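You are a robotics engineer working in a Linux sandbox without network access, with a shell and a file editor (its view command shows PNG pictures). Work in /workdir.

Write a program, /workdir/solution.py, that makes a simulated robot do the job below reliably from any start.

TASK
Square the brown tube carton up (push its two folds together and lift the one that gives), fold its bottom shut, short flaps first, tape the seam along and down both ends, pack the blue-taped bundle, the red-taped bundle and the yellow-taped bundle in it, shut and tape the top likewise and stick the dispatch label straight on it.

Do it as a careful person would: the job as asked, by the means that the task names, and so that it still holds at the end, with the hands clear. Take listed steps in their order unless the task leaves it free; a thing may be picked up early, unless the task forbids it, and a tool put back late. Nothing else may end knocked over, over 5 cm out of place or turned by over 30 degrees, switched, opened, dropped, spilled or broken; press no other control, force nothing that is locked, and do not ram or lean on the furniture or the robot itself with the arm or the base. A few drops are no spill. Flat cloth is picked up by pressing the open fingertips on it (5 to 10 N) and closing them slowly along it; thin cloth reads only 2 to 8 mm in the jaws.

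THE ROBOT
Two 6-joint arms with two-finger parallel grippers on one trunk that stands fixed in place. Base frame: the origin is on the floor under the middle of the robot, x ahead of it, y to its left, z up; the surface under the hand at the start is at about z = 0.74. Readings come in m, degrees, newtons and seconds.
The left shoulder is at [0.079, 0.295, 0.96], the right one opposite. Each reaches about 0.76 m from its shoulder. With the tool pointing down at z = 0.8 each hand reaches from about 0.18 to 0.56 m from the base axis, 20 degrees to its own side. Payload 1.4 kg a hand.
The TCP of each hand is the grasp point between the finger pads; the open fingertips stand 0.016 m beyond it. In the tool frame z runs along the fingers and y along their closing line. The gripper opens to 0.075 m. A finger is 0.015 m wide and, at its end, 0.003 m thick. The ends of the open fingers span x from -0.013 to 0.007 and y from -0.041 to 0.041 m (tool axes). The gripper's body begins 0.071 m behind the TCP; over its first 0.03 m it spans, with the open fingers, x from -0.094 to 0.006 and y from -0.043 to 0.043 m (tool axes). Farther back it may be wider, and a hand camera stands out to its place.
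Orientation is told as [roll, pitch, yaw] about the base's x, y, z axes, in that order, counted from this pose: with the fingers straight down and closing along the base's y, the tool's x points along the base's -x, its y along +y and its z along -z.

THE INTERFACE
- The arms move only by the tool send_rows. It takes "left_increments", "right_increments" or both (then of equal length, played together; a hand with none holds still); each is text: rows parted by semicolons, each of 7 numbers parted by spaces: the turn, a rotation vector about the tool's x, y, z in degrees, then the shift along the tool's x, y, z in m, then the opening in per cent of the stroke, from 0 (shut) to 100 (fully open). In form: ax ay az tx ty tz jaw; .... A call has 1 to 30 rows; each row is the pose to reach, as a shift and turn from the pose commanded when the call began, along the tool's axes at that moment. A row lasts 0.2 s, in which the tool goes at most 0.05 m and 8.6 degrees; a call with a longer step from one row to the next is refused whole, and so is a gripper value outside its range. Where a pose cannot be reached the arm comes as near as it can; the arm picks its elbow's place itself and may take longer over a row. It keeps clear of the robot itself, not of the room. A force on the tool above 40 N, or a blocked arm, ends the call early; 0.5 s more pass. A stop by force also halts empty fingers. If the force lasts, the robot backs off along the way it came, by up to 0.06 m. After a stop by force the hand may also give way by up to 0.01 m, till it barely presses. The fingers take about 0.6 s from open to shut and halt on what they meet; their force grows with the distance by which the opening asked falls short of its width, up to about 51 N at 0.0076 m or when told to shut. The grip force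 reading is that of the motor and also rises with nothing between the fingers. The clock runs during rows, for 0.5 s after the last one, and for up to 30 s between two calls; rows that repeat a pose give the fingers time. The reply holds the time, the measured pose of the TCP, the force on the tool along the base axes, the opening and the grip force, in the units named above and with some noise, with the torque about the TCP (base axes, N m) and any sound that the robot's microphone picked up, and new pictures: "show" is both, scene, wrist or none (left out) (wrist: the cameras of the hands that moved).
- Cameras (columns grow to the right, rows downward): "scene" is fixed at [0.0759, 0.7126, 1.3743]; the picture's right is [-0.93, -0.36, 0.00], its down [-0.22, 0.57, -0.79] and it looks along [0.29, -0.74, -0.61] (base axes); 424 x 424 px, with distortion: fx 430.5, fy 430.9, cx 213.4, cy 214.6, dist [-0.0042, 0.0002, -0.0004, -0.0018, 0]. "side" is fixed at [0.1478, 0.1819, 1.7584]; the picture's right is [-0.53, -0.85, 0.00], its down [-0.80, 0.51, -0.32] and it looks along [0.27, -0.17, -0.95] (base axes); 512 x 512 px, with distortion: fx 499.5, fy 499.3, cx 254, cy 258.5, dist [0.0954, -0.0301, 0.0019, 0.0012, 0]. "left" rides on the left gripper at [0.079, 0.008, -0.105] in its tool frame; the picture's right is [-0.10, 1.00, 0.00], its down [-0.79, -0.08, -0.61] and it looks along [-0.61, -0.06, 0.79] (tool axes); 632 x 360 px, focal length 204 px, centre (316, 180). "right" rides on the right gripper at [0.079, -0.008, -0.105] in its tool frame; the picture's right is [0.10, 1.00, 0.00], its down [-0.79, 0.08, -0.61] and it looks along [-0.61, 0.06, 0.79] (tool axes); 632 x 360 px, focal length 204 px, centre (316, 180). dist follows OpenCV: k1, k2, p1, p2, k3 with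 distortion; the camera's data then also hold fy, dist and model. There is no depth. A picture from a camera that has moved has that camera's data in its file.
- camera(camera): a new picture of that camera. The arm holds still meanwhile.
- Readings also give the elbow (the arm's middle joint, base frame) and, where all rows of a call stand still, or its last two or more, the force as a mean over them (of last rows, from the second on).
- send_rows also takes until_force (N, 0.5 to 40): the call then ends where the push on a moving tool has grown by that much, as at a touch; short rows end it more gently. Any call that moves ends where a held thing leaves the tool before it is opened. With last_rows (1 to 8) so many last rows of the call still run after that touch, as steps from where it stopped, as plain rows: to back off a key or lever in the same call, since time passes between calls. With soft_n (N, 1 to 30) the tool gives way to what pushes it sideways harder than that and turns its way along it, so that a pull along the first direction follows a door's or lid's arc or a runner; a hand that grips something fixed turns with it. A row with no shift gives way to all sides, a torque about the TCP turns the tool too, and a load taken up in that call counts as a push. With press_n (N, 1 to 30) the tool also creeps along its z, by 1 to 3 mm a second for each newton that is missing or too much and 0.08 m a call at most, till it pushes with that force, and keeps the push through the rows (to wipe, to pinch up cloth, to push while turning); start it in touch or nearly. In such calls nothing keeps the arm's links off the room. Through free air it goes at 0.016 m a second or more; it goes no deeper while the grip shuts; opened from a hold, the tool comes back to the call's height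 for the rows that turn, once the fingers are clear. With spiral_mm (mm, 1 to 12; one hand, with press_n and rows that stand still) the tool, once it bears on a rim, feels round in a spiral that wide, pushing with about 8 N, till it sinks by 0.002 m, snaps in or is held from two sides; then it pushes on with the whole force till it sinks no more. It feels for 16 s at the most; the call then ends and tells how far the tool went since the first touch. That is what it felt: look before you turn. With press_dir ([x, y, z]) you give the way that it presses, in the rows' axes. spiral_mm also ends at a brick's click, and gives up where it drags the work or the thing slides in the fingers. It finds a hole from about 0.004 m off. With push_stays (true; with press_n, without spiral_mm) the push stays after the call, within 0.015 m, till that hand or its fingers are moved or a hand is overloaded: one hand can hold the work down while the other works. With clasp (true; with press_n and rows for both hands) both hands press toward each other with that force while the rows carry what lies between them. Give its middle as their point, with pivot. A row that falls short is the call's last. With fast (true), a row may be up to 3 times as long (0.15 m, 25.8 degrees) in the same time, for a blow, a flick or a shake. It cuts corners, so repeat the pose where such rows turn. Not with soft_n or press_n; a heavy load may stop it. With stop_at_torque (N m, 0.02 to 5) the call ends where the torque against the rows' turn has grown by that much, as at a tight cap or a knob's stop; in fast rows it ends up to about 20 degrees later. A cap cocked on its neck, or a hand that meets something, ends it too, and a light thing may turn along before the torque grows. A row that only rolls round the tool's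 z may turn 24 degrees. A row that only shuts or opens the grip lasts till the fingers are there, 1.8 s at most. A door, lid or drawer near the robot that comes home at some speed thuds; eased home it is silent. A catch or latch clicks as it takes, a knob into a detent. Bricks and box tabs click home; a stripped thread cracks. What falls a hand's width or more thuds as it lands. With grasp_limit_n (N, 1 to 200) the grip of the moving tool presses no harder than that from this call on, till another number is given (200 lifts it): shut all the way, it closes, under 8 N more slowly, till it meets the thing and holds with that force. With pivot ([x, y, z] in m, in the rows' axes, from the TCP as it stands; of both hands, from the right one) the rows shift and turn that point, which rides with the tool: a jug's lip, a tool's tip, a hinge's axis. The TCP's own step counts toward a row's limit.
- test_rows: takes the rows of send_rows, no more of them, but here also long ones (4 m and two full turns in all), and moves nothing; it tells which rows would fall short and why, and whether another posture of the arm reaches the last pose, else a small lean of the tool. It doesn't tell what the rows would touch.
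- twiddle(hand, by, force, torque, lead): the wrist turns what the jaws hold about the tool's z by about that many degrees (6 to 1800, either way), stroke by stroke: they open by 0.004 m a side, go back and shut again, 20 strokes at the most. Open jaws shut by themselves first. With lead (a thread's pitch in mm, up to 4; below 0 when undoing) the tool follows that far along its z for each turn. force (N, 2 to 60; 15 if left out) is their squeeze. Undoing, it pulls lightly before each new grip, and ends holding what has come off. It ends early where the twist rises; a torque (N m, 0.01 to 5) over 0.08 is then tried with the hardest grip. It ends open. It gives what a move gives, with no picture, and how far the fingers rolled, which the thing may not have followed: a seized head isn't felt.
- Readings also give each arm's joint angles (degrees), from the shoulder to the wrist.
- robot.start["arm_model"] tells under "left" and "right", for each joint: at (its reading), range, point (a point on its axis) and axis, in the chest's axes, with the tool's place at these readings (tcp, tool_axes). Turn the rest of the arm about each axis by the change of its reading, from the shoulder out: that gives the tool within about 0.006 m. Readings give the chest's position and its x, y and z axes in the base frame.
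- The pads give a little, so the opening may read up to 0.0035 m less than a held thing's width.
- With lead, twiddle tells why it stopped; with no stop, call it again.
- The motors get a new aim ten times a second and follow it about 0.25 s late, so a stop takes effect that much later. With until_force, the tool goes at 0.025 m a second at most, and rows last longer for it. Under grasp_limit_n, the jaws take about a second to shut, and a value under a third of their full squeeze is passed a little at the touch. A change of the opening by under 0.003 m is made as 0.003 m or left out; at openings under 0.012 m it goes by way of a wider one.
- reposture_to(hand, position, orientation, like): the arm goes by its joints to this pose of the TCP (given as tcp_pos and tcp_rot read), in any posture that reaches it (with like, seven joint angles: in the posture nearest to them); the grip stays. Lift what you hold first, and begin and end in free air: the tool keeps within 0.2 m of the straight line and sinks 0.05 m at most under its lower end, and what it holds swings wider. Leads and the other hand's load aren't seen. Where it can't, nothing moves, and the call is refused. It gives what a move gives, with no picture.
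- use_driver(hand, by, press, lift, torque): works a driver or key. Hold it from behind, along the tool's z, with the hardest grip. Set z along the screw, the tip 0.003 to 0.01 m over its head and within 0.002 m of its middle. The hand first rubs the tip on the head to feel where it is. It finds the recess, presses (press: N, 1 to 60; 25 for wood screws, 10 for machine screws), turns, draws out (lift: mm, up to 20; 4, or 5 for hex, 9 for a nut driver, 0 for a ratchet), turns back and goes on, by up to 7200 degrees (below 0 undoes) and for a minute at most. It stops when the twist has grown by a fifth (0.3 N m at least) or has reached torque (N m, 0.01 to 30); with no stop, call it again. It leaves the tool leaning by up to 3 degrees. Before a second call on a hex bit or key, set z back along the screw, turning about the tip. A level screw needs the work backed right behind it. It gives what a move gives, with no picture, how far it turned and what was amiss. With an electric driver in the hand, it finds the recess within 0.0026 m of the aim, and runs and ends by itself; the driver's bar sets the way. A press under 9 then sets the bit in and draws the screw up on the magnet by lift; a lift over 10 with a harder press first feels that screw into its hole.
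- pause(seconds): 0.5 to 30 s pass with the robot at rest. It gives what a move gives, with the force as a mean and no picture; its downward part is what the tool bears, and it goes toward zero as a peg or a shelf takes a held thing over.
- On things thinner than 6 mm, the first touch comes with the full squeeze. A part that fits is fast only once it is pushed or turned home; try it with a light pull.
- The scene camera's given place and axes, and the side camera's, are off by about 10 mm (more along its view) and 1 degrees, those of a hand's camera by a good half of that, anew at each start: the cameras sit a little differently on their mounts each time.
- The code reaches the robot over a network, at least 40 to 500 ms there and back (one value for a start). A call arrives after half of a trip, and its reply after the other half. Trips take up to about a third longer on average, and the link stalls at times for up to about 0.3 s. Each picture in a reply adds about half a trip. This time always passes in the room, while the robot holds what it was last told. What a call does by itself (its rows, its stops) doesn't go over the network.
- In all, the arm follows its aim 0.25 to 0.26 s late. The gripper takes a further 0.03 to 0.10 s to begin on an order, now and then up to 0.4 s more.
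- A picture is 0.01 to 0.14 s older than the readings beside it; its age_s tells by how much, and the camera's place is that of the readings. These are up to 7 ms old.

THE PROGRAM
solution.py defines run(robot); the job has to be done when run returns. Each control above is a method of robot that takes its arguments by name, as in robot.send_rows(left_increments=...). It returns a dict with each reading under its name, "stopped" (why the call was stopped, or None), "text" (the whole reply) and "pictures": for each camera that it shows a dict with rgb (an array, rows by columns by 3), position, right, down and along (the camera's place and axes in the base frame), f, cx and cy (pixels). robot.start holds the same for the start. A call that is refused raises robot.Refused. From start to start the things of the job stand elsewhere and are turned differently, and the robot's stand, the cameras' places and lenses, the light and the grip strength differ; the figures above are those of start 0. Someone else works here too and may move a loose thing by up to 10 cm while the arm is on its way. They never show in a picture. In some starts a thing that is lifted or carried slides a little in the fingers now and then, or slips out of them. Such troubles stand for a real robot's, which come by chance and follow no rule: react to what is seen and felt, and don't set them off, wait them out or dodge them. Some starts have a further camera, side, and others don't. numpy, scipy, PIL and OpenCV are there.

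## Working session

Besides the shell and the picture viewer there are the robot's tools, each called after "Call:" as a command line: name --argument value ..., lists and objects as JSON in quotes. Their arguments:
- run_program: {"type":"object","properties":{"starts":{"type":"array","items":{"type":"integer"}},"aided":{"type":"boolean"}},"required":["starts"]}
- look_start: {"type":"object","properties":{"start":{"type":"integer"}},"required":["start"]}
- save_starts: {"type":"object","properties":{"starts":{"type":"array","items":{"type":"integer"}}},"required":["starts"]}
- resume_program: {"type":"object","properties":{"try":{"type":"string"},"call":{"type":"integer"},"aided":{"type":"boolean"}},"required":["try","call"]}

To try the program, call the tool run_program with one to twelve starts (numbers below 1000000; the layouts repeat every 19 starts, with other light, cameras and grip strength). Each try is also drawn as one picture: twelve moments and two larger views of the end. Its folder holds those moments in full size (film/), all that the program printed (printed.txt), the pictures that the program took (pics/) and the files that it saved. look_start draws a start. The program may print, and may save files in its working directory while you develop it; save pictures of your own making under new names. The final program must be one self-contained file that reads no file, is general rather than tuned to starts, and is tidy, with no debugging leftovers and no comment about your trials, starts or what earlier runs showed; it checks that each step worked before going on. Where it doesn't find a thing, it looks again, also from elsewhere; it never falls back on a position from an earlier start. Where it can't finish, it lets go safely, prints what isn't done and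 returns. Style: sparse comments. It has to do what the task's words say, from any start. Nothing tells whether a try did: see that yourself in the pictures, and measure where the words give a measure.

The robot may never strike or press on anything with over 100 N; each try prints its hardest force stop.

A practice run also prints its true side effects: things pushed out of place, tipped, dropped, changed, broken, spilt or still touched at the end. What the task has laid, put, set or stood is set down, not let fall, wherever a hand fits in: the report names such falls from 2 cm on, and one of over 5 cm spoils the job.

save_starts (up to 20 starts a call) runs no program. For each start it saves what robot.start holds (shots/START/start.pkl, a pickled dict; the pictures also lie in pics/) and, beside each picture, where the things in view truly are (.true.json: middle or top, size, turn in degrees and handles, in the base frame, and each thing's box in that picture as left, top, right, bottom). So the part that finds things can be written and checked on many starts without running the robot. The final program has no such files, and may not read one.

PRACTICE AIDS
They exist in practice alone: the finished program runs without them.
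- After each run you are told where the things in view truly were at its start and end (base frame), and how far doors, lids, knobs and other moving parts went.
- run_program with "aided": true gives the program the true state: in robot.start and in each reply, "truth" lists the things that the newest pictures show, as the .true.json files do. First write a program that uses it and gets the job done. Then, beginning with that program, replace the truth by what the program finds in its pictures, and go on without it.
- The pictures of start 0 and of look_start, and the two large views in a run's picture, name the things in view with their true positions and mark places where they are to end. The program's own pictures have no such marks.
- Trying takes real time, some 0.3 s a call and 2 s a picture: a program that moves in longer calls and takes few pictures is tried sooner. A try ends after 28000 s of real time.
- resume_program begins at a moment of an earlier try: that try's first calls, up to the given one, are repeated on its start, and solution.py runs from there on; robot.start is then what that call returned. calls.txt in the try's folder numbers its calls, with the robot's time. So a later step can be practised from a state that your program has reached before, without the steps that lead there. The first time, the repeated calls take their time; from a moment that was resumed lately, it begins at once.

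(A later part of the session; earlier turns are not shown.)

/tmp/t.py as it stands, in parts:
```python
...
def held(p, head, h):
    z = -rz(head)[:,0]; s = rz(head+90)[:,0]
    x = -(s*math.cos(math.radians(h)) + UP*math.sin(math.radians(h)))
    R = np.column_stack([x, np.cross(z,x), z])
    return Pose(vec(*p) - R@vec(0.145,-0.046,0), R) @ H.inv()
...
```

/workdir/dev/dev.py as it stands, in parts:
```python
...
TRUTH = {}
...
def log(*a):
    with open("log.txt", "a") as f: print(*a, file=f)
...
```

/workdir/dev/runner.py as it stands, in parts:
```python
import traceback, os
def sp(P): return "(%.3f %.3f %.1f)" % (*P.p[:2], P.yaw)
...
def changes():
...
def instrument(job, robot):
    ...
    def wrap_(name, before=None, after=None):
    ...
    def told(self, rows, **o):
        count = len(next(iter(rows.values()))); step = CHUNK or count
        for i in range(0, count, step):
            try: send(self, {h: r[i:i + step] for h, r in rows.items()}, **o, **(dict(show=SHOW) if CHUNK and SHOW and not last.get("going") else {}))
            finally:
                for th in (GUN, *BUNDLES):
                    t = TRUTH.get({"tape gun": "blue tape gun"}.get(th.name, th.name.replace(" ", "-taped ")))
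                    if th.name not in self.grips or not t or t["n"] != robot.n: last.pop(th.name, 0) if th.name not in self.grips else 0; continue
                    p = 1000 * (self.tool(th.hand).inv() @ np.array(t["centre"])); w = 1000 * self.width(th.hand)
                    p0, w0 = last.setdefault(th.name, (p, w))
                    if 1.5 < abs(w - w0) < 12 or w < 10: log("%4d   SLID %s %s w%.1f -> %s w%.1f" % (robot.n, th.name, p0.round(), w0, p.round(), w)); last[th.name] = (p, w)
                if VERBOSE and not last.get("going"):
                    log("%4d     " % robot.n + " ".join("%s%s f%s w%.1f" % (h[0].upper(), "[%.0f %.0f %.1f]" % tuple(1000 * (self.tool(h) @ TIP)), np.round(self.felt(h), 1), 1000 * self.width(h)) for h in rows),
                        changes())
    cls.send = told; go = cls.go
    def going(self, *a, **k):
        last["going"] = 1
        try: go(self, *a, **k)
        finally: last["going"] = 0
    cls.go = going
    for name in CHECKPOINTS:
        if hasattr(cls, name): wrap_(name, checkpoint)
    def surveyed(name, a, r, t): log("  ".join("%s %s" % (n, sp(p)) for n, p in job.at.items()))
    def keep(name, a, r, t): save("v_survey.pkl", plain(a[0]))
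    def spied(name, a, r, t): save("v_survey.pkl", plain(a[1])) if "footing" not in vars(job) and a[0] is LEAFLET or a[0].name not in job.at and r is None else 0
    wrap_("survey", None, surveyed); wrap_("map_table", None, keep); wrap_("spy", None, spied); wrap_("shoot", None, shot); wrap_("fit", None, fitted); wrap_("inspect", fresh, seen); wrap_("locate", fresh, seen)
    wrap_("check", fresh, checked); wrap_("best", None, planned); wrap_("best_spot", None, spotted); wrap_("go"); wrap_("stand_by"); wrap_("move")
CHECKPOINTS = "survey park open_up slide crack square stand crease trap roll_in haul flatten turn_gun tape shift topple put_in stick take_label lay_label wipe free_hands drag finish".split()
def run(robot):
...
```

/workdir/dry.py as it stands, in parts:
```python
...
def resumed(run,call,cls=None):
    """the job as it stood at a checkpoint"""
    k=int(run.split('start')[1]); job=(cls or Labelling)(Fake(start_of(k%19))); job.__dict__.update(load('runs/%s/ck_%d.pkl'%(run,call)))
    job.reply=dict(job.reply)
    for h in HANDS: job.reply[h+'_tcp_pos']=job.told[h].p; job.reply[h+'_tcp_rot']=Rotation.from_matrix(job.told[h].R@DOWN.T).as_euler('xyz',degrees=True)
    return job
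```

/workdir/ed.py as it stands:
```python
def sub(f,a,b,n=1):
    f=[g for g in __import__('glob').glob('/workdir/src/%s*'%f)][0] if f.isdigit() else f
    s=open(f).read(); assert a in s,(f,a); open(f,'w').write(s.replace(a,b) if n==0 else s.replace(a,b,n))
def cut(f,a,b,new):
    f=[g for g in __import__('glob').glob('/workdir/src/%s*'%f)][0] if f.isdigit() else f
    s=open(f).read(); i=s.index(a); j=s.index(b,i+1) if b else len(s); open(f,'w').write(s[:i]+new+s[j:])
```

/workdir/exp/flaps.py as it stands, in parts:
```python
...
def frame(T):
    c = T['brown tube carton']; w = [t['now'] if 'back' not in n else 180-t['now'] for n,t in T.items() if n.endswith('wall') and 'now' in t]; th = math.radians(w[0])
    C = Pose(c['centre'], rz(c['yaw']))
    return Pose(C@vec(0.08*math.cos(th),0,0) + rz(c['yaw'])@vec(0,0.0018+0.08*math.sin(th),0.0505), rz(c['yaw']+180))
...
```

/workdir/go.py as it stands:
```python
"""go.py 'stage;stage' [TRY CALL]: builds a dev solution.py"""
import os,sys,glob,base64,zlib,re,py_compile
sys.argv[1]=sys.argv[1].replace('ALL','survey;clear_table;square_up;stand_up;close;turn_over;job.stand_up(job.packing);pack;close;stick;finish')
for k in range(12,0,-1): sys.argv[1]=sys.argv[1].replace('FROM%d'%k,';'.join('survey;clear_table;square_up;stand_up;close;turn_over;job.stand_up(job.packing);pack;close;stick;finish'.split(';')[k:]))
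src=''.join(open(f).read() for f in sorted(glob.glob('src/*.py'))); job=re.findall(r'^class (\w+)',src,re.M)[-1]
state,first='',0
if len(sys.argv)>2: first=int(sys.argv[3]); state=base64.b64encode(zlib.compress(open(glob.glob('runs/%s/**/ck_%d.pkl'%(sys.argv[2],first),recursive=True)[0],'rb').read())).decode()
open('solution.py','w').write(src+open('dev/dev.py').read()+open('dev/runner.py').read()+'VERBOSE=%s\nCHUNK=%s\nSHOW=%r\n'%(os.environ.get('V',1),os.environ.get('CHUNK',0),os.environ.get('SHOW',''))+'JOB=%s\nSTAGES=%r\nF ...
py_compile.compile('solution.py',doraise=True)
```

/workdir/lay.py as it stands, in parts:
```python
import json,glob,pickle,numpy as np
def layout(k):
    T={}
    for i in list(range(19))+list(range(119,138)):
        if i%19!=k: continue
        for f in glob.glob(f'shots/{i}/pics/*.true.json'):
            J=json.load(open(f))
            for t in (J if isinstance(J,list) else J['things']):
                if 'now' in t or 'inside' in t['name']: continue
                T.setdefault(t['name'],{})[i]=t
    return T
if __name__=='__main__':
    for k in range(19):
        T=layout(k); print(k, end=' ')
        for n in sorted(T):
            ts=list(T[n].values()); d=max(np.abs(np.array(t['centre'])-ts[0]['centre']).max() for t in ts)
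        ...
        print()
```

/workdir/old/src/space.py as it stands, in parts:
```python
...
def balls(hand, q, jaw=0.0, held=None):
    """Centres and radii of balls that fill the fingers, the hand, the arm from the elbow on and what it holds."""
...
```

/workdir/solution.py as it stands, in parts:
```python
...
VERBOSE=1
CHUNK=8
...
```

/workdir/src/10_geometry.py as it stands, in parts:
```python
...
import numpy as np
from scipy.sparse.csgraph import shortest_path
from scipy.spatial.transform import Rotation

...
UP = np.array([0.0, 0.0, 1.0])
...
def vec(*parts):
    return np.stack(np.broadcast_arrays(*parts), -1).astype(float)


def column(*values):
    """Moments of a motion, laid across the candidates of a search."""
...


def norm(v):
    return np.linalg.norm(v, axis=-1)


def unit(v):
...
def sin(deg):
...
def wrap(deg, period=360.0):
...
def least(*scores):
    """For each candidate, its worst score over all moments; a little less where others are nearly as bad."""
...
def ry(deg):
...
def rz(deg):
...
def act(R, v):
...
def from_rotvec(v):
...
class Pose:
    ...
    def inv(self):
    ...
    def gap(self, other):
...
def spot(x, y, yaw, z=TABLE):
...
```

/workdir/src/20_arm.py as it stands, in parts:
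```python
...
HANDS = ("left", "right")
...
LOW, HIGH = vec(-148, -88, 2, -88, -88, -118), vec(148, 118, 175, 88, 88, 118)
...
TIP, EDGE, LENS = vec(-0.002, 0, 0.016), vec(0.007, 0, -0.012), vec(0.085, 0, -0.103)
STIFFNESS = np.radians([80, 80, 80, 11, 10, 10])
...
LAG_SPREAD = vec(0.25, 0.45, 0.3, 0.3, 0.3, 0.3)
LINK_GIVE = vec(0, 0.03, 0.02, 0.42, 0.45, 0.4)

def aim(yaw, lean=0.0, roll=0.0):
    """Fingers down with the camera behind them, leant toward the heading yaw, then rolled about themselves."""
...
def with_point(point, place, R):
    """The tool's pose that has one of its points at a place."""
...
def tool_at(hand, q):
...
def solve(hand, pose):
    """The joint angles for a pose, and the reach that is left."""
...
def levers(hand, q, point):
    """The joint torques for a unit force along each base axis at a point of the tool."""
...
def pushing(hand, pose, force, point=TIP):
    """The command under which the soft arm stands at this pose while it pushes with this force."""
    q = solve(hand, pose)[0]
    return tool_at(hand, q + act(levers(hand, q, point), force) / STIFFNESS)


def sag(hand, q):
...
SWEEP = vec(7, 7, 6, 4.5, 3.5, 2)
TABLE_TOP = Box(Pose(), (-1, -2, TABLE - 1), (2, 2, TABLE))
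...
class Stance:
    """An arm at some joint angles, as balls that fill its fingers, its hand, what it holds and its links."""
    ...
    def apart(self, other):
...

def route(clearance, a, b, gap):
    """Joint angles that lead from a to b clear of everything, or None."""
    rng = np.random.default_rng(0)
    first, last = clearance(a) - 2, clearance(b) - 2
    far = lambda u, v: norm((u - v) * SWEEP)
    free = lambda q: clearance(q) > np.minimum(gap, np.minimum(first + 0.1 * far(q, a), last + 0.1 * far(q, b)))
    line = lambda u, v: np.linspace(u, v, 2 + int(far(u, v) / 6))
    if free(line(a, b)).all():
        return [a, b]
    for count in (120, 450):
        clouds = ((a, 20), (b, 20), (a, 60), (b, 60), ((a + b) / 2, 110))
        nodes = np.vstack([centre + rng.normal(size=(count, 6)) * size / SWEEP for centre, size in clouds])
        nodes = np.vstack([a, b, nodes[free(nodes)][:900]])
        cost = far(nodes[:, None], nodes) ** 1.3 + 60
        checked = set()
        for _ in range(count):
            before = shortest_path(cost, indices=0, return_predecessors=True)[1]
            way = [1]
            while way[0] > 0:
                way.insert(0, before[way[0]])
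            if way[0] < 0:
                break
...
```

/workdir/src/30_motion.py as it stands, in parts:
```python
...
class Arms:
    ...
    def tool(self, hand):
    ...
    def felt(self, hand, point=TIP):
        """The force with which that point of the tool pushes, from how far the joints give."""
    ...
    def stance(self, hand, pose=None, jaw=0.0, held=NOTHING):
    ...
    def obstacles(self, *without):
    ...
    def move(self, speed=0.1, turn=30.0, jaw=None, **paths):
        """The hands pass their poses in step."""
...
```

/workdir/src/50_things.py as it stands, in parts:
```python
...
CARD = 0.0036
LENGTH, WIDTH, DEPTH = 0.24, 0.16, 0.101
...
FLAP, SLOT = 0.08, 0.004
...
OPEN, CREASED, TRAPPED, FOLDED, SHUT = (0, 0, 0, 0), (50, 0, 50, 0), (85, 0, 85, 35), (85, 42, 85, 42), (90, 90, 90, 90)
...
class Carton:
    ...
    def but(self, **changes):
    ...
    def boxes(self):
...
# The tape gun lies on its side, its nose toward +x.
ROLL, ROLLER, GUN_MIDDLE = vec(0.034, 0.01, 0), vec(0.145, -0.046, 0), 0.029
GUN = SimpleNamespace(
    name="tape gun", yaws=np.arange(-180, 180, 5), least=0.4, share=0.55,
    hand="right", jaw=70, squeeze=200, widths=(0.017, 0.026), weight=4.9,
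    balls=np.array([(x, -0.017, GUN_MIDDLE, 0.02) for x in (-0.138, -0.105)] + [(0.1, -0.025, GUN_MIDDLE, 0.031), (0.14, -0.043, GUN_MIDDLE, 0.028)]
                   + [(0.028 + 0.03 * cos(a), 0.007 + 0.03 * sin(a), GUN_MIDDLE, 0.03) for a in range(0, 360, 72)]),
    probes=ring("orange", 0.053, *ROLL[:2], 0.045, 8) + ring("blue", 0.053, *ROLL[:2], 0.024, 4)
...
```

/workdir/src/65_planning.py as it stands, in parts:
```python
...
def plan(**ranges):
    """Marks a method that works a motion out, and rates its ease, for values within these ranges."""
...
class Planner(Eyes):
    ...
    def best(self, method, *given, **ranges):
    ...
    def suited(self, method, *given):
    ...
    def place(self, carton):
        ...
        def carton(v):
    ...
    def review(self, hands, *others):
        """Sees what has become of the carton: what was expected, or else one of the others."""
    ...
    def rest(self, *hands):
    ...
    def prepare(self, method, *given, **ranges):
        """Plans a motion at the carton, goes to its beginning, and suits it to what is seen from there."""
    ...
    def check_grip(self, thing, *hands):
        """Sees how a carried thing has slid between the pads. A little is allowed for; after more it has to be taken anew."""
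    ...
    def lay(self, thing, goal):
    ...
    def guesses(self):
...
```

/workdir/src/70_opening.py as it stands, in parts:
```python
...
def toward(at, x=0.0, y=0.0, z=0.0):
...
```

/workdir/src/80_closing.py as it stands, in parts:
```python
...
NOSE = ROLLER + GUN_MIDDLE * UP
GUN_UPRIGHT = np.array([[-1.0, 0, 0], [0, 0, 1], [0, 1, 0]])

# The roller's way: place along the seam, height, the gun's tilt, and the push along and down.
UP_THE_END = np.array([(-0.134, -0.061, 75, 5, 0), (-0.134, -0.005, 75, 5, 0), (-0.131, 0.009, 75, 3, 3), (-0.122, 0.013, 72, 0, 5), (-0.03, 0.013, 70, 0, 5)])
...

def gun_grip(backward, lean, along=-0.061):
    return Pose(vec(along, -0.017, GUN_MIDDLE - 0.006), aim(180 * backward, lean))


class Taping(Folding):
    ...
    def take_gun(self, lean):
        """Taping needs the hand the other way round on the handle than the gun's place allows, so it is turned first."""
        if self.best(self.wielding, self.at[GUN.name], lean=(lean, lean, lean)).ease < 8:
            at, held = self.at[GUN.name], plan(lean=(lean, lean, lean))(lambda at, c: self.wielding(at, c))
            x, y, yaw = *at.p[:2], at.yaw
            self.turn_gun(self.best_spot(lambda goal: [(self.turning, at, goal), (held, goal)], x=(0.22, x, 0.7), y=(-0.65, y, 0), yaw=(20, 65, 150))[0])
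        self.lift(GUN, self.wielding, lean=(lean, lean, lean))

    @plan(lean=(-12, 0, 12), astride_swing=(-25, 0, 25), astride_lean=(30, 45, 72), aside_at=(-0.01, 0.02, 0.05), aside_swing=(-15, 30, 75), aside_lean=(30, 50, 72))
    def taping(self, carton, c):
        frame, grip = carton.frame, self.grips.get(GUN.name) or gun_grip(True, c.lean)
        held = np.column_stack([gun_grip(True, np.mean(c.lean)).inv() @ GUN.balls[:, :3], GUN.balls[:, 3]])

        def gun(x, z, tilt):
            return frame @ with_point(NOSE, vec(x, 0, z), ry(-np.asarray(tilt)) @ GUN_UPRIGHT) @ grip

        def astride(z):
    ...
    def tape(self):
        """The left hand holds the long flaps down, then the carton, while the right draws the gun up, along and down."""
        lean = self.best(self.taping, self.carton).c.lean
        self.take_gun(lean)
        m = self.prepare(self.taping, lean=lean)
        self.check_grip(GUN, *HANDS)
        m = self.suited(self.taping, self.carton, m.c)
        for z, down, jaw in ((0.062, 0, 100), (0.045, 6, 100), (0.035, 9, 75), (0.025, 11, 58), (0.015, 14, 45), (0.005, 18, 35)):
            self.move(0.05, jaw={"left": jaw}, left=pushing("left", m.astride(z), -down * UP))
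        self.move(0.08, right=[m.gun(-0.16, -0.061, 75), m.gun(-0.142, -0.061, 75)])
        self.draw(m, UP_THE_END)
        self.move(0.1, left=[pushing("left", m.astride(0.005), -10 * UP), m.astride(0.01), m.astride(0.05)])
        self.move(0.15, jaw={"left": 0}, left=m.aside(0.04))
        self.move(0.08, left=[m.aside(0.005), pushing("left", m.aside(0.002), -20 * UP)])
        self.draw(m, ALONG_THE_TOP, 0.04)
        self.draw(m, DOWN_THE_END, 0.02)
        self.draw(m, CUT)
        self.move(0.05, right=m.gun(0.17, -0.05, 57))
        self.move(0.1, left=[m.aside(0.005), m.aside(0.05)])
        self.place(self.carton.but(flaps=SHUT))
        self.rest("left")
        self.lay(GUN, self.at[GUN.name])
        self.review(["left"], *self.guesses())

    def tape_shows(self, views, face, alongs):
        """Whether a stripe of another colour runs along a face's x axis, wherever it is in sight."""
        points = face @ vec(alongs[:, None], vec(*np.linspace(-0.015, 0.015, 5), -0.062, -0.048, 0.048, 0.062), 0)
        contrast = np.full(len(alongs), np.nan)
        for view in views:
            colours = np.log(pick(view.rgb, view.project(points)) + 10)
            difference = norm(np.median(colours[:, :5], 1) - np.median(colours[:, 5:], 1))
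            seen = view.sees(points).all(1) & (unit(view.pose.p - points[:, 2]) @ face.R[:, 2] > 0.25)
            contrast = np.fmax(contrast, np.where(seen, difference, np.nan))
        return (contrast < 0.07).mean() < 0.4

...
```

```bash
cd /workdir; cat > /tmp/e.py <<'E'
from ed import *
sub('dev/runner.py','''                if VERBOSE and not last.get("going"):
''','''                if VERBOSE and last.get("drawing"):
                    g, b = TRUTH["blue tape gun"], TRUTH["brown tube carton inside"]; est = self.tool("right") @ self.grips[GUN.name].inv()
                    n = est.R[:, 2]; v = np.subtract(g["centre"], g["handles"][0]); v = unit(v - n * (v @ n)); R = np.column_stack([v, np.cross(n, v), n]) @ rz(-10.38)
                    F = spot(*b["top"][:2], self.carton.at.yaw + wrap(b["yaw"] - self.carton.at.yaw, 180), self.carton.frame.p[2]); G = F.inv() @ Pose(g["centre"], R); E = self.carton.frame.inv() @ est
                    hh = lambda G: np.degrees(np.arctan2(-G.R[2, 0], -G.R[0, 0]))
                    log("%4d     true %s h%.0f n%s | est %s h%.0f | f%s" % (robot.n, np.round(1000 * (G @ ROLLER)).astype(int), hh(G), np.round(np.degrees(G.R[::2, 2])).astype(int), np.round(1000 * (E @ NOSE)).astype(int), hh(E),
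                        np.round(F.R.T @ self.felt("right", self.grips[GUN.name].inv() @ NOSE), 1)), re.sub(r"gun\\(.*?\\)", "", changes()))
                elif VERBOSE and not last.get("going"):
''')
sub('dev/runner.py','import traceback, os','import traceback, os, re')
sub('dev/runner.py','''    cls.go = going
''','''    cls.go = going
    wrap_("draw", lambda *a: last.update(drawing=1), lambda *a: last.update(drawing=0))
''')
sub('dev/runner.py','step = CHUNK or count','step = (CHUNK if last.get("drawing") or not TAPE_ONLY else 0) or count')
sub('dev/runner.py','CHECKPOINTS = "survey','TAPE_ONLY = 1\nCHECKPOINTS = "lay_tape survey')
sub('20','''    q = solve(hand, pose)[0]
    return tool_at(hand, q + act(levers(hand, q, point), force) / STIFFNESS)''','''    q = solve(hand, pose)[0]
    bend = act(levers(hand, q, point), force) / STIFFNESS
    beyond = norm(tool_at(hand, q + bend).p - pose.p)
    return tool_at(hand, q + bend / np.maximum(1, beyond / MOST_BEYOND)[..., None])''')
sub('20','LINK_GIVE =','MOST_BEYOND = 0.122\nLINK_GIVE =')
sub('80','''        self.take_gun(lean)
        m = self.prepare(self.taping, lean=lean)
''','''        self.take_gun(lean)
        self.lay_tape(lean)

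    def lay_tape(self, lean):
        m = self.prepare(self.taping, lean=lean)
''')
E
./py /tmp/e.py; CHUNK=3 python3 go.py 'tape' 106_start4 337
```

```text
(no output)
```

Call:
resume_program --try "106_start4" --call 337 --aided true

```text
start 4: the program ran to its end; ended at 620 s after 29 calls; force stops 0; side effects: tc gun is still touched; picture: runs/107_start4/film.png
truly, at the start (base frame, m): brown tube carton middle [0.343, -0.011, 0.742], turned -71.0 degrees; blue-taped bundle middle [0.445, 0.186, 0.758], turned -94.0 degrees; brown tube carton inside top [0.301, -0.025, 0.823], turned -71.0 degrees; red-taped bundle middle [0.477, 0.265, 0.758], turned -89.0 degrees; yellow-taped bundle middle [0.498, 0.382, 0.758], turned 109.0 degrees; dispatch label middle [0.705, -0.185, 0.815], turned -101.0 degrees; brown tube carton front bottom flap middle [0.256, -0.04, 0.742], turned to 0.0 degrees (shut 90.0, open 0.0); brown tube carton left bottom flap middle [0.247, -0.001, 0.748], turned to 0.0 degrees (shut 90.0, open 0.0); brown tube carton left wall middle [0.33, 0.027, 0.748], turned to 2.0 degrees (shut 90.0, open 0.0); brown tube carton back bottom flap middle [0.308, -0.192, 0.751], turned to 0.0 degrees (shut 90.0, open 0.0); brown tube carton back wall middle [0.394, -0.162, 0.751], turned to 178.0 degrees (shut 90.0, open 0.0); brown tube carton left top flap middle [0.413, 0.055, 0.748], turned to 0.0 degrees (shut 90.0, open 0.0); brown tube carton front top flap middle [0.429, 0.019, 0.742], turned to 0.0 degrees (shut 90.0, open 0.0); brown tube carton back top flap middle [0.481, -0.133, 0.751], turned to 0.0 degrees (shut 90.0, open 0.0); blue tape gun middle [0.443, -0.398, 0.769], turned 5.0 degrees
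truly, at the end (base frame, m): brown tube carton middle [0.423, -0.172, 0.871], turned -24.0 degrees; blue-taped bundle middle [0.421, 0.499, 0.758], turned -107.0 degrees; brown tube carton inside top [0.457, -0.097, 0.916], turned -24.0 degrees; red-taped bundle middle [0.431, 0.582, 0.758], turned -108.0 degrees; yellow-taped bundle middle [0.437, 0.666, 0.758], turned -108.0 degrees; dispatch label middle [0.705, -0.185, 0.815], turned -101.0 degrees; blue tape gun middle [0.474, -0.374, 0.795], turned 53.0 degrees; brown tube carton front top flap middle [0.423, -0.171, 0.78], turned to 1.4 degrees (shut 90.0, open 0.0); brown tube carton right top flap middle [0.567, -0.147, 0.784], turned to 0.9 degrees (shut 90.0, open 0.0); brown tube carton right wall middle [0.568, -0.147, 0.871], turned to 89.8 degrees (shut 90.0, open 0.0); brown tube carton front bottom flap middle [0.436, -0.144, 0.949], turned to 48.9 degrees (shut 90.0, open 0.0); brown tube carton right bottom flap middle [0.531, -0.131, 0.92], turned to 87.1 degrees (shut 90.0, open 0.0); label feeder middle [0.731, -0.19, 0.777], turned -101.0 degrees; brown tube carton left bottom flap middle [0.383, -0.064, 0.92], turned to 87.1 degrees (shut 90.0, open 0.0); brown tube carton left top flap middle [0.347, -0.047, 0.784], turned to 1.2 degrees (shut 90.0, open 0.0); brown tube carton left wall middle [0.346, -0.047, 0.871], turned to 89.8 degrees (shut 90.0, open 0.0)
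truly, parts that move: brown tube carton front bottom flap turns from 90 (shut) to 0 (open) degrees: 0 at the start, -0.8 to 90.3 on the way, 48.9 at the end; brown tube carton left bottom flap turns from 90 (shut) to 0 (open) degrees: 0 at the start, 0 to 131.9 on the way, 87.1 at the end; brown tube carton left wall turns from 90 (shut) to 0 (open) degrees: 2 at the start, 2 to 90.8 on the way, 89.8 at the end; brown tube carton back bottom flap turns from 90 (shut) to 0 (open) degrees: 0 at the start, -2.2 to 90.3 on the way, 48.8 at the end; brown tube carton back wall turns from 90 (shut) to 0 (open) degrees: 178 at the start, 89.2 to 178 on the way, 90.2 at the end; brown tube carton left top flap turns from 90 (shut) to 0 (open) degrees: 0 at the start, 0 to 1.2 on the way, 1.2 at the end; brown tube carton front top flap turns from 90 (shut) to 0 (open) degrees: 0 at the start, -0.3 to 3.3 on the way, 1.4 at the end; brown tube carton back top flap turns from 90 (shut) to 0 (open) degrees: 0 at the start, -1.2 to 8.8 on the way, -0.4 at the end
TROUBLE tape no way for the right hand
```

```bash
cd /workdir; W=150 ./lg 107_start4 "SLID\|plan \|^ *[0-9]* *[LR]\[" | sed -n '/LAY_TAPE/,$p' | sed 's/send_rows> heard://' | head -c 8000
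```

```text
 366 LAY_TAPE -5.34879996307224  t=618
 366  TROUBLE in go: no way for the right hand
 366 END t=618 cpu=34
```

```bash
cd /workdir; cat > /tmp/a.py <<'E'
from dry import *
job=resumed('107_start4',366); m=job.best(job.taping,job.carton,lean=-5.35); hand='right'; goal=m.ready[hand][0]
other=job.stance('left'); print('left',job.tool('left').p, 'ease',m.ease)
names=[('table',TABLE_TOP)]+[(n+str(i),b) for n,g in job.boxes.items() for i,b in enumerate(g)]
a,b=job.stance(hand).q,solve(hand,goal)[0]; print(a,b)
for t in np.linspace(0,1,11):
    q=a+t*(b-a); s=Stance(hand,q,job.jaw[hand],job.held[hand]); read=q-job.offset[hand]
    g=sorted([(int(s.gap(x)),n) for n,x in names]+[(int(s.apart(other)),'other'),(int(6*np.minimum(read-LOW,HIGH-read).min()),'lim')])[:3]; print(round(t,1),g)
E
./py /tmp/a.py | cut -c1-200
```

```text
left [0.269 0.401 1.001] ease 33.687075330947295
[-25.727  37.169  98.236  41.127   8.692  99.951] [  2.439  22.888  80.081   0.17   60.031 -26.532]
0.0 [(40, 'label0'), (48, 'table'), (52, 'label1')]
0.1 [(8, 'carton2'), (10, 'carton1'), (38, 'carton6')]
0.2 [(-31, 'carton2'), (-26, 'carton1'), (-12, 'carton6')]
0.3 [(-19, 'carton6'), (-17, 'carton1'), (-10, 'carton5')]
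0.4 [(-17, 'carton1'), (-13, 'carton5'), (-13, 'carton6')]
0.5 [(-22, 'carton1'), (-16, 'carton5'), (-9, 'carton6')]
0.6 [(-26, 'carton1'), (-19, 'carton5'), (-14, 'carton6')]
0.7 [(-24, 'carton1'), (-19, 'carton2'), (-18, 'carton5')]
0.8 [(-17, 'carton2'), (-16, 'carton6'), (-12, 'carton1')]
0.9 [(-25, 'carton2'), (-5, 'carton6'), (6, 'carton5')]
1.0 [(25, 'carton2'), (26, 'carton6'), (38, 'carton5')]
```

```bash
cd /workdir; cat > /tmp/e.py <<'E'
from ed import *
sub('20','def route(clearance, a, b, gap):','def route(hand, clearance, a, b, gap):')
sub('20','''        nodes = np.vstack([centre + rng.normal(size=(count, 6)) * size / SWEEP for centre, size in clouds])
        nodes = np.vstack([a, b, nodes[free(nodes)][:900]])
''','''        nodes = [centre + rng.normal(size=(count, 6)) * size / SWEEP for centre, size in clouds]
        on_way = tool_at(hand, a + np.clip(rng.uniform(-0.25, 1.25, (4 * count, 1)), 0, 1) * (b - a))
        raised = Pose(on_way.p + rng.uniform((-0.08, -0.08, 0), (0.08, 0.08, 0.3), on_way.p.shape), on_way.R @ from_rotvec(rng.normal(0, 12, on_way.p.shape)))
        nodes = rng.permutation(np.vstack([*nodes, solve(hand, raised)[0]]))
        nodes = np.vstack([a, b, nodes[free(nodes)][:1200]])
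''')
sub('30','route(clearance,','route(hand, clearance,')
sub('20','rng = np.random.default_rng(0)\n    first, last','rng = np.random.default_rng(gap)\n    first, last')
E
./py /tmp/e.py; cat > /tmp/a.py <<'E'
from dry import *
job=resumed('107_start4',366); m=job.best(job.taping,job.carton,lean=-5.35); hand='right'; goal=m.ready[hand][0]
other=job.stance('left'); boxes=[TABLE_TOP,*job.obstacles()]
def clearance(q):
    s, read = Stance(hand, q, job.jaw[hand], job.held[hand]), q - job.offset[hand]
    return np.min([6 * np.minimum(read - LOW, HIGH - read).min(-1), s.apart(other)] + [s.gap(box) for box in boxes], 0)
a,b=job.stance(hand).q,solve(hand,goal)[0]
for gap in (25,24,26,23,22,12,11,4):
    t=time.time(); w=route(hand,clearance,a,b,gap); print(gap,w and len(w),w and int(norm(np.diff(w,axis=0)*SWEEP).sum()),'%.1fs'%(time.time()-t))
E
./py /tmp/a.py | cut -c1-200
```

```text
25 6 553 8.8s
24 None None 21.0s
26 None None 20.4s
23 None None 19.6s
22 None None 19.7s
12 None None 20.0s
11 6 566 17.0s
4 6 552 0.5s
```

```bash
cd /workdir; cat > /tmp/e.py <<'E'
from ed import *
cut('20','def route(',None,'''def route(clearance, a, b, gap):
    """Joint angles that lead from a to b clear of everything, or None. A tree of short legs grows from each end."""
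    rng, ends = np.random.default_rng(gap), [(q, clearance(q) - 2) for q in (a, b)]

    def far(u, v):
        return norm((u - v) * SWEEP)

    def free(q):
        return clearance(q) > np.minimum(gap, np.minimum(*[there + 0.1 * far(q, end) for end, there in ends]))

    def open_between(u, v):
        return free(np.linspace(u, v, 2 + int(far(u, v) / 6))).all()

    def back(nodes, parents, k):
        return [nodes[k], *back(nodes, parents, parents[k])] if k else [nodes[0]]

    if open_between(a, b):
        return [a, b]
    trees = [(a[None], [0]), (b[None], [0])]
    for step in range(160):
        (nodes, parents), (others, _) = trees[step % 2], trees[1 - step % 2]
        wanted = np.arange(len(others))[-16:]
        strays = np.vstack([nodes, others])[rng.integers(len(nodes) + len(others), size=32)] + rng.normal(size=(32, 6)) * rng.choice((30, 90), (32, 1)) / SWEEP
        aims = np.vstack([others[wanted], strays])
        nearest = far(aims[:, None], nodes).argmin(1)
        length = far(aims, nodes[nearest])
        legs = nodes[nearest] + (aims - nodes[nearest]) * (np.minimum(1, 90 / (length + 1e-9)) * column(*np.arange(1, 16) / 15))[..., None]
        reached = np.cumprod(free(legs), 0).sum(0)
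        for k in np.flatnonzero(((reached == 15) & (length < 90))[:len(wanted)]):
            way = back(nodes, parents, nearest[k])[::-1] + back(*trees[1 - step % 2], wanted[k])
            way = way[::-1] if step % 2 else way
            for _ in range(3):
                points, way = [(u + share * (v - u)) for u, v in zip(way, way[1:]) for share in (0, 0.5)][:0:-1], [way[-1]]
                points.append(b if np.array_equal(way[0], a) else a)
                while points:
                    skip = next((n for n in range(len(points) - 1, 0, -1) if open_between(way[-1], points[n])), 0)
                    way, points = [*way, points[skip]], points[skip + 1:]
            return way if np.array_equal(way[0], a) else way[::-1]
        grown = np.flatnonzero(reached > 2)
        trees[step % 2] = np.vstack([nodes, legs[reached[grown] - 1, grown]]), [*parents, *nearest[grown]]
    return None
''')
cut('20','            way = way[::-1] if step % 2 else way','        grown =','''            return tightened(tightened(tightened(way)[::-1])[::-1])[::-1 if step % 2 else 1]
''')
sub('20','''    if open_between(a, b):''','''    def tightened(way):
        ahead, way = [point for u, v in zip(way, way[1:]) for point in ((u + v) / 2, v)], way[:1]
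        while ahead:
            skip = next((n for n in range(len(ahead) - 1, 0, -1) if open_between(way[-1], ahead[n])), 0)
            way, ahead = [*way, ahead[skip]], ahead[skip + 1:]
        return way

    if open_between(a, b):''')
sub('30','route(hand, clearance,','route(clearance,')
sub('10','from scipy.sparse.csgraph import shortest_path\n','')
E
./py /tmp/e.py; sed -i 's/route(hand,/route(/' /tmp/a.py; cat >> /tmp/a.py <<'E'
print(np.round(w)); print([tool_at(hand,q).p for q in w])
E
./py /tmp/a.py | cut -c1-300
```

```text
25 6 625 0.2s
24 6 567 0.2s
26 6 545 0.2s
23 5 556 0.2s
22 4 583 0.2s
12 4 647 0.2s
11 4 502 0.1s
4 4 517 0.2s
[[-26.  37.  98.  41.   9. 100.]
 [-20.  30.  73.  24.  33.  49.]
 [-15.  23.  70.  16.  36.  15.]
 [  2.  23.  80.   0.  60. -27.]]
[array([ 0.464, -0.419,  0.807]), array([ 0.611, -0.375,  1.049]), array([ 0.616, -0.336,  1.14 ]), array([ 0.589, -0.143,  1.129])]
```

```bash
cd /workdir; CHUNK=3 python3 go.py 'job.lay_tape(-5.35)' 107_start4 366
```

```text
(no output)
```

Call:
resume_program --try "107_start4" --call 366 --aided true

```text
start 4: the program ran to its end; ended at 753 s after 81 calls; force stops 0; side effects: none; picture: runs/108_start4/film.png
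truly, at the start (base frame, m): brown tube carton middle [0.343, -0.011, 0.742], turned -71.0 degrees; blue-taped bundle middle [0.445, 0.186, 0.758], turned -94.0 degrees; brown tube carton inside top [0.301, -0.025, 0.823], turned -71.0 degrees; red-taped bundle middle [0.477, 0.265, 0.758], turned -89.0 degrees; yellow-taped bundle middle [0.498, 0.382, 0.758], turned 109.0 degrees; dispatch label middle [0.705, -0.185, 0.815], turned -101.0 degrees; brown tube carton front bottom flap middle [0.256, -0.04, 0.742], turned to 0.0 degrees (shut 90.0, open 0.0); brown tube carton left bottom flap middle [0.247, -0.001, 0.748], turned to 0.0 degrees (shut 90.0, open 0.0); brown tube carton left wall middle [0.33, 0.027, 0.748], turned to 2.0 degrees (shut 90.0, open 0.0); brown tube carton back bottom flap middle [0.308, -0.192, 0.751], turned to 0.0 degrees (shut 90.0, open 0.0); brown tube carton back wall middle [0.394, -0.162, 0.751], turned to 178.0 degrees (shut 90.0, open 0.0); brown tube carton left top flap middle [0.413, 0.055, 0.748], turned to 0.0 degrees (shut 90.0, open 0.0); brown tube carton front top flap middle [0.429, 0.019, 0.742], turned to 0.0 degrees (shut 90.0, open 0.0); brown tube carton back top flap middle [0.481, -0.133, 0.751], turned to 0.0 degrees (shut 90.0, open 0.0); blue tape gun middle [0.443, -0.398, 0.769], turned 5.0 degrees
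truly, at the end (base frame, m): brown tube carton middle [0.423, -0.172, 0.871], turned -24.0 degrees; blue-taped bundle middle [0.421, 0.499, 0.758], turned -107.0 degrees; brown tube carton inside top [0.457, -0.097, 0.916], turned -24.0 degrees; red-taped bundle middle [0.431, 0.582, 0.758], turned -108.0 degrees; yellow-taped bundle middle [0.437, 0.666, 0.758], turned -108.0 degrees; dispatch label middle [0.705, -0.185, 0.815], turned -101.0 degrees; blue tape gun middle [0.472, -0.376, 0.769], turned 53.0 degrees; brown tube carton right top flap middle [0.567, -0.147, 0.784], turned to 0.8 degrees (shut 90.0, open 0.0); brown tube carton right wall middle [0.568, -0.147, 0.871], turned to 89.9 degrees (shut 90.0, open 0.0); brown tube carton front bottom flap middle [0.44, -0.134, 0.922], turned to 90.1 degrees (shut 90.0, open 0.0); brown tube carton right bottom flap middle [0.531, -0.13, 0.918], turned to 89.9 degrees (shut 90.0, open 0.0); label feeder middle [0.731, -0.19, 0.777], turned -101.0 degrees; brown tube carton back bottom flap middle [0.474, -0.059, 0.922], turned to 90.2 degrees (shut 90.0, open 0.0); brown tube carton left bottom flap middle [0.383, -0.064, 0.918], turned to 89.9 degrees (shut 90.0, open 0.0); brown tube carton left top flap middle [0.346, -0.047, 0.784], turned to 1.1 degrees (shut 90.0, open 0.0); brown tube carton left wall middle [0.346, -0.047, 0.871], turned to 89.9 degrees (shut 90.0, open 0.0)
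truly, parts that move: brown tube carton front bottom flap turns from 90 (shut) to 0 (open) degrees: 0 at the start, 0 to 90.3 on the way, 90.1 at the end; brown tube carton left bottom flap turns from 90 (shut) to 0 (open) degrees: 0 at the start, 0 to 90 on the way, 89.9 at the end; brown tube carton left wall turns from 90 (shut) to 0 (open) degrees: 2 at the start, 2 to 89.9 on the way, 89.9 at the end; brown tube carton back bottom flap turns from 90 (shut) to 0 (open) degrees: 0 at the start, 0 to 90.3 on the way, 90.2 at the end; brown tube carton back wall turns from 90 (shut) to 0 (open) degrees: 178 at the start, 90.1 to 178 on the way, 90.1 at the end; brown tube carton left top flap turns from 90 (shut) to 0 (open) degrees: 0 at the start, 0 to 1.2 on the way, 1.1 at the end; brown tube carton front top flap turns from 90 (shut) to 0 (open) degrees: 0 at the start, 0 to 1.4 on the way, 1.4 at the end; brown tube carton back top flap turns from 90 (shut) to 0 (open) degrees: 0 at the start, -0.7 to 0.4 on the way, 0.4 at the end
```

```bash
cd /workdir; cat > tl <<'E'
#!/bin/bash
d=${1:+runs/$1}; d=${d:-$(ls -dt runs/* | head -1)}
grep "true \[\|heard\|TROUBLE\|stopped\|reach\|SLID\|tape_shows\|grip tape" $d/log.txt | sed 's/ *<[0-9]* send_rows> heard://; s/  */ /g; s/\[ /[/g' | cut -c1-${W:-130}
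E
chmod +x tl; ./tl | head -c 7000
```

```text
 378 grip tape gun [0.8 -0.9 0.4 0.6 0. -0.1] share 0.51 n 226 est [0.614 -0.164 1.076] true(0.618 -0.174 1.082 -26.0) tilt 90
 386 true [-140 -3 -51] h75 n[-1 0] | est [-138 -3 -58] h75 | f[1.4 -0.1 -0.9] 
 387 true [-141 -2 -49] h74 n[-1 0] | est [-136 -2 -56] h75 | f[3. -0.4 -0.9] 
 388 true [-141 -1 -49] h74 n[0 -1] | est [-134 -3 -57] h75 | f[4.3 -0.4 -1.7] 
 rip
 389 true [-141 0 -46] h74 n[0 0] | est [-132 0 -53] h76 | f[5.3 0.1 -0.1] 
 rip
 390 true [-141 0 -30] h74 n[0 0] | est [-132 -1 -37] h75 | f[5.3 0.1 0. ] 
 rip
 391 true [-141 -1 -16] h74 n[-1 0] | est [-132 -2 -24] h75 | f[5.5 0.9 0.4] 
 rip
 392 true [-133 -5 6] h75 n[-2 -1] | est [-124 -6 -1] h76 | f[4.3 0.2 -1.6] 
 393 true [-128 -1 10] h75 n[-1 0] | est [-120 -1 2] h77 | f[2.4 0.5 -3.5] 
 394 true [-111 1 11] h75 n[-1 1] | est [-108 2 4] h76 | f[0.1 -0.1 -4.8] 
 395 true [-106 4 12] h73 n[0 1] | est [-101 5 4] h74 | f[-0.2 -0.8 -4.9] 
 396 true [-91 4 12] h72 n[0 1] | est [-86 5 4] h73 | f[0.2 -0. -4.3] 
 397 true [-76 1 12] h71 n[0 1] | est [-72 4 4] h73 | f[0.4 0.5 -4.3] 
 snap, rip
 398 true [-59 1 12] h71 n[0 1] | est [-54 4 4] h73 | f[0.3 0.2 -4.1] 
 399 true [-43 2 12] h71 n[0 1] | est [-39 5 4] h72 | f[0.1 -0.3 -4.5] 
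 400 true [-26 1 12] h70 n[0 1] | est [-22 4 4] h72 | f[0.2 -0.1 -4.5] 
 rip
 rip
 404 true [-13 1 12] h68 n[0 1] | est [-10 4 4] h69 | f[-0.2 -0.7 -5.2] 
 405 true [-1 1 12] h65 n[0 1] | est [2 4 5] h66 | f[-0.4 -0.7 -5.5] 
 rip
 406 true [12 0 13] h62 n[0 1] | est [15 4 5] h63 | f[-0.4 -0.7 -5.6] 
 rip
 407 true [24 -1 13] h59 n[0 1] | est [28 4 5] h60 | f[-0.7 -1.3 -6.1] 
 408 true [38 0 13] h56 n[0 1] | est [41 5 5] h58 | f[-1. -1.3 -6.3] 
 rip
 409 true [49 0 14] h52 n[0 1] | est [53 5 5] h54 | f[-1.4 -1.8 -6.6] 
 rip
 410 true [60 -1 13] h49 n[0 1] | est [61 5 5] h51 | f[0. 0.5 -4.2] 
 411 true [73 -2 15] h45 n[0 1] | est [74 5 6] h47 | f[-1. -1. -5.5] 
 rip
 412 true [88 -3 14] h42 n[0 0] | est [87 3 7] h43 | f[-0.7 -0.4 -5. ] 
 rip
 413 true [98 -2 16] h38 n[0 0] | est [99 5 7] h40 | f[-1.5 -1.4 -5.3] 
 414 true [116 -6 14] h35 n[0 0] | est [114 2 7] h37 | f[-1.7 -0.8 -5.3] 
 415 true [131 4 -14] h32 n[0 4] | est [127 12 -18] h33 | f[1. 1.4 1. ] 
 416 true [136 -4 -1] h31 n[0 1] | est [134 4 -7] h32 | f[-0.4 0.3 0.1] 
 417 true [128 -6 5] h28 n[0 0] | est [124 2 -1] h30 | f[-1.3 -0.1 -0.8] 
 418 true [121 -6 11] h27 n[1 -1] | est [116 3 6] h28 | f[-2.8 -0.6 -1.6] 
 419 true [100 11 16] h24 n[5 0] | est [96 19 11] h25 | f[-1.5 -0.3 -1.6] 
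 420 true [93 16 16] h23 n[6 0] | est [87 24 10] h24 | f[-0.4 0.3 -1.3] 
 421 true [85 19 18] h20 n[7 -1] | est [81 26 10] h22 | f[-0.8 0.1 -2.8] 
 422 true [82 18 17] h19 n[7 -2] | est [78 25 10] h21 | f[-1.4 -0.4 -4.4] 
 423 true [79 16 17] h18 n[7 -3] | est [76 24 10] h20 | f[-2.3 -1. -6.2] 
 424 true [77 16 17] h16 n[7 -3] | est [74 21 10] h18 | f[-3.2 -1.7 -7.8] 
 425 true [72 14 19] h19 n[6 -4] | est [70 18 9] h21 | f[-1.6 -0.9 -7.4] 
 426 true [71 11 17] h24 n[7 -5] | est [67 16 9] h25 | f[-4.6 -3.3 -8.8] 
 rip
 427 true [68 8 18] h27 n[6 -6] | est [66 12 9] h29 | f[-2.8 -2.5 -7.6] 
 428 true [68 3 17] h32 n[6 -6] | est [66 7 9] h34 | f[-0.8 -1.1 -6. ] 
 429 true [68 -3 17] h36 n[5 -7] | est [65 1 8] h37 | f[0.1 -0.1 -4.7] 
 430 true [64 -9 17] h39 n[5 -8] | est [63 -5 8] h41 | f[0.7 0.8 -3.9] 
 431 true [62 -10 17] h42 n[5 -8] | est [62 -7 8] h44 | f[-1.5 -1.8 -5.7] 
 432 true [60 -13 17] h44 n[6 -8] | est [60 -9 8] h46 | f[-1. -1.2 -5. ] 
 snap
```

```bash
cd /workdir; cat > /tmp/e.py <<'E'
from ed import *
sub('50','vec(0.145, -0.046, 0), 0.029','vec(0.142, -0.05, 0), 0.029')
cut('80',"# The roller's way","def gun_grip",'''# Where the roller's axis is when it touches an end wall or the top, and how far down the ends it goes.
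END, TOP, LOWEST = LENGTH / 2 + CARD + 0.012, CARD / 2 + 0.012, -0.058

# The roller's way: place along the seam, height, the gun's tilt, and the push along and down. It rounds the edges lightly.
ONTO_THE_END = [(-END - 0.02, TOP + 0.01, 75, 0, 0), (-END - 0.02, LOWEST, 75, 0, 0), (-END, LOWEST, 75, 1, 0), (-END, LOWEST, 75, 7, 0), (-END, LOWEST + 0.01, 75, 7, 0)]
UP_THE_END = [(-END, -0.008, 75, 7, 0), (-END, -0.005, 75, 1, 0), (-END + 0.002, 0.009, 75, 0.5, 0), (-0.128, TOP + 0.002, 75, 0, 0),
              (-0.116, TOP, 74, 0, 1), (-0.113, TOP, 73, 0, 8), (-0.03, TOP, 70, 0, 9)]
ALONG_THE_TOP = [(0.04, TOP, 55, 0, 9), (0.1, TOP, 35, 0, 8)]
OVER_THE_EDGE = [(0.11, TOP, 32, 0, 8), (0.112, TOP, 32, 0, 1), (0.13, TOP + 0.002, 30, 0, 0), (END + 0.007, 0.005, 30, 0, 0), (END + 0.007, -0.009, 30, 0, 0)]
DOWN_THE_END = [(END, -0.009, 30, -1, 0), (END, -0.011, 30, -7, 0), (END, LOWEST, 30, -7, 0)]
CUT = [(END, LOWEST, 44, -6, 0), (END, LOWEST, 57, -4, 0), (END, LOWEST, 57, 0, 0), (END + 0.035, LOWEST + 0.01, 57, 0, 0)]


''')
cut('80','    @plan(lean=(-12, 0, 12), astride_swing','    def tape_shows','''    @plan(lean=(-12, 0, 12), astride_at=(0.05, 0.06, 0.085), astride_swing=(-25, 0, 25), astride_lean=(30, 40, 72),
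          aside_at=(-0.03, 0.01, 0.04), aside_swing=(-15, 30, 75), aside_lean=(20, 35, 72))
    def taping(self, carton, c):
        frame, grip = carton.frame, self.grips.get(GUN.name) or gun_grip(True, c.lean)
        held = np.column_stack([gun_grip(True, np.mean(c.lean)).inv() @ GUN.balls[:, :3], GUN.balls[:, 3]])

        def gun(x, z, tilt):
            return frame @ with_point(NOSE, vec(x, 0, z), ry(-np.asarray(tilt)) @ GUN_UPRIGHT) @ grip

        def astride(z):
            off_middle = FLAP * (sin(carton.flaps[3]) - sin(carton.flaps[1])) / 2 * np.clip(z / 0.045, 0, 1)
            return frame @ with_point(TIP, vec(c.astride_at, off_middle, z), aim(180 + c.astride_swing, c.astride_lean))

        def aside(z, y=-0.02):
            return frame @ with_point(TIP, vec(c.aside_at, y, z), aim(90 + c.aside_swing, c.aside_lean))

        early = self.stance("right", gun(column(-0.175, -END, -0.122, -0.03), column(0, LOWEST, TOP, TOP), column(75, 75, 72, 70)), 29, held)
        late = self.stance("right", gun(column(-0.03, 0.04, 0.1, END, END, END + 0.035), column(TOP, TOP, TOP, LOWEST, LOWEST, -0.05), column(70, 55, 35, 30, 57, 57)), 29, held)
        ease = least(self.ease(early, self.stance("left", astride(column(0.09, 0.005, 0.005, 0.03)), 50)),
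                     self.ease(late, self.stance("left", aside(column(0.04, 0.04, 0, 0, 0, 0), column(-0.085, -0.085, *[-0.02] * 4)))))
        return SimpleNamespace(ease=ease, gun=gun, astride=astride, aside=aside, roller=grip.inv() @ NOSE, error=np.zeros(3),
                               ready={"right": (gun(-0.175, 0, 75), 0), "left": (astride(0.09), 100)})

    def draw(self, m, way, steady=None, speed=0.035):
        """Leads the roller along a way; the left hand, standing at a pose, takes up some of its push."""
        x, z, tilt, along, down = np.array(way, float).T
        paths = {"right": pushing("right", m.gun(x + m.error[0], z + m.error[2], tilt), toward(self.carton.at, along, 0, -down), m.roller)}
        if steady:
            paths["left"] = pushing("left", steady, toward(self.carton.at, -0.5 * along, 0, -20))
        self.move(speed, 15, **paths)

    def roller_error(self, m, axis, touched):
        """Where the roller is reckoned to be while it touches the carton tells how far the reckoning is off."""
        m.error[axis] = np.clip((self.carton.frame.inv() @ self.tool("right") @ m.roller)[axis] - touched, -0.015, 0.015)

    def tape(self):
        """The left hand holds the long flaps down, then the carton, while the right draws the gun up, along and down."""
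        lean = self.best(self.taping, self.carton).c.lean
        self.take_gun(lean)
        self.lay_tape(lean)

    def lay_tape(self, lean):
        m = self.prepare(self.taping, lean=lean)
        self.check_grip(GUN, *HANDS)
        m = self.suited(self.taping, self.carton, m.c)
        for z, down, jaw in ((0.062, 0, 100), (0.045, 6, 100), (0.035, 9, 75), (0.025, 11, 58), (0.015, 14, 45), (0.005, 18, 35)):
            self.move(0.05, jaw={"left": jaw}, left=pushing("left", m.astride(z), -down * UP))
        self.draw(m, [(-0.175, TOP + 0.02, 75, 0, 0), (-0.105, TOP + 0.02, 75, 0, 0), (-0.105, TOP - 0.004, 75, 0, 1.5)], speed=0.06)
        self.roller_error(m, 2, TOP)
        self.draw(m, [(-0.105, TOP + 0.01, 75, 0, 0), *ONTO_THE_END], m.astride(0.005), 0.06)
        self.roller_error(m, 0, -END)
        self.draw(m, UP_THE_END, m.astride(0.005))
        self.move(0.1, left=[pushing("left", m.astride(0.005), -10 * UP), m.astride(0.01), m.astride(0.05)])
        self.move(0.15, jaw={"left": 0}, left=m.aside(0.04, -0.085))
        self.draw(m, ALONG_THE_TOP)
        self.roller_error(m, 2, TOP)
        m.error[0] = 0
        self.move(0.1, left=[m.aside(0.025), m.aside(0.006), pushing("left", m.aside(0.002), -20 * UP)])
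        self.draw(m, OVER_THE_EDGE)
        self.draw(m, DOWN_THE_END, m.aside(0.002))
        self.draw(m, CUT, m.aside(0.002))
        self.move(0.1, left=[m.aside(0.005), m.aside(0.05)])
        self.place(self.carton.but(flaps=SHUT))
        self.rest("left")
        self.lay(GUN, self.at[GUN.name])
        self.review(["left"], *self.guesses())

''')
E
./py /tmp/e.py; CHUNK=4 python3 go.py 'job.lay_tape(-5.35);taped' 107_start4 366
```

```text
(no output)
```

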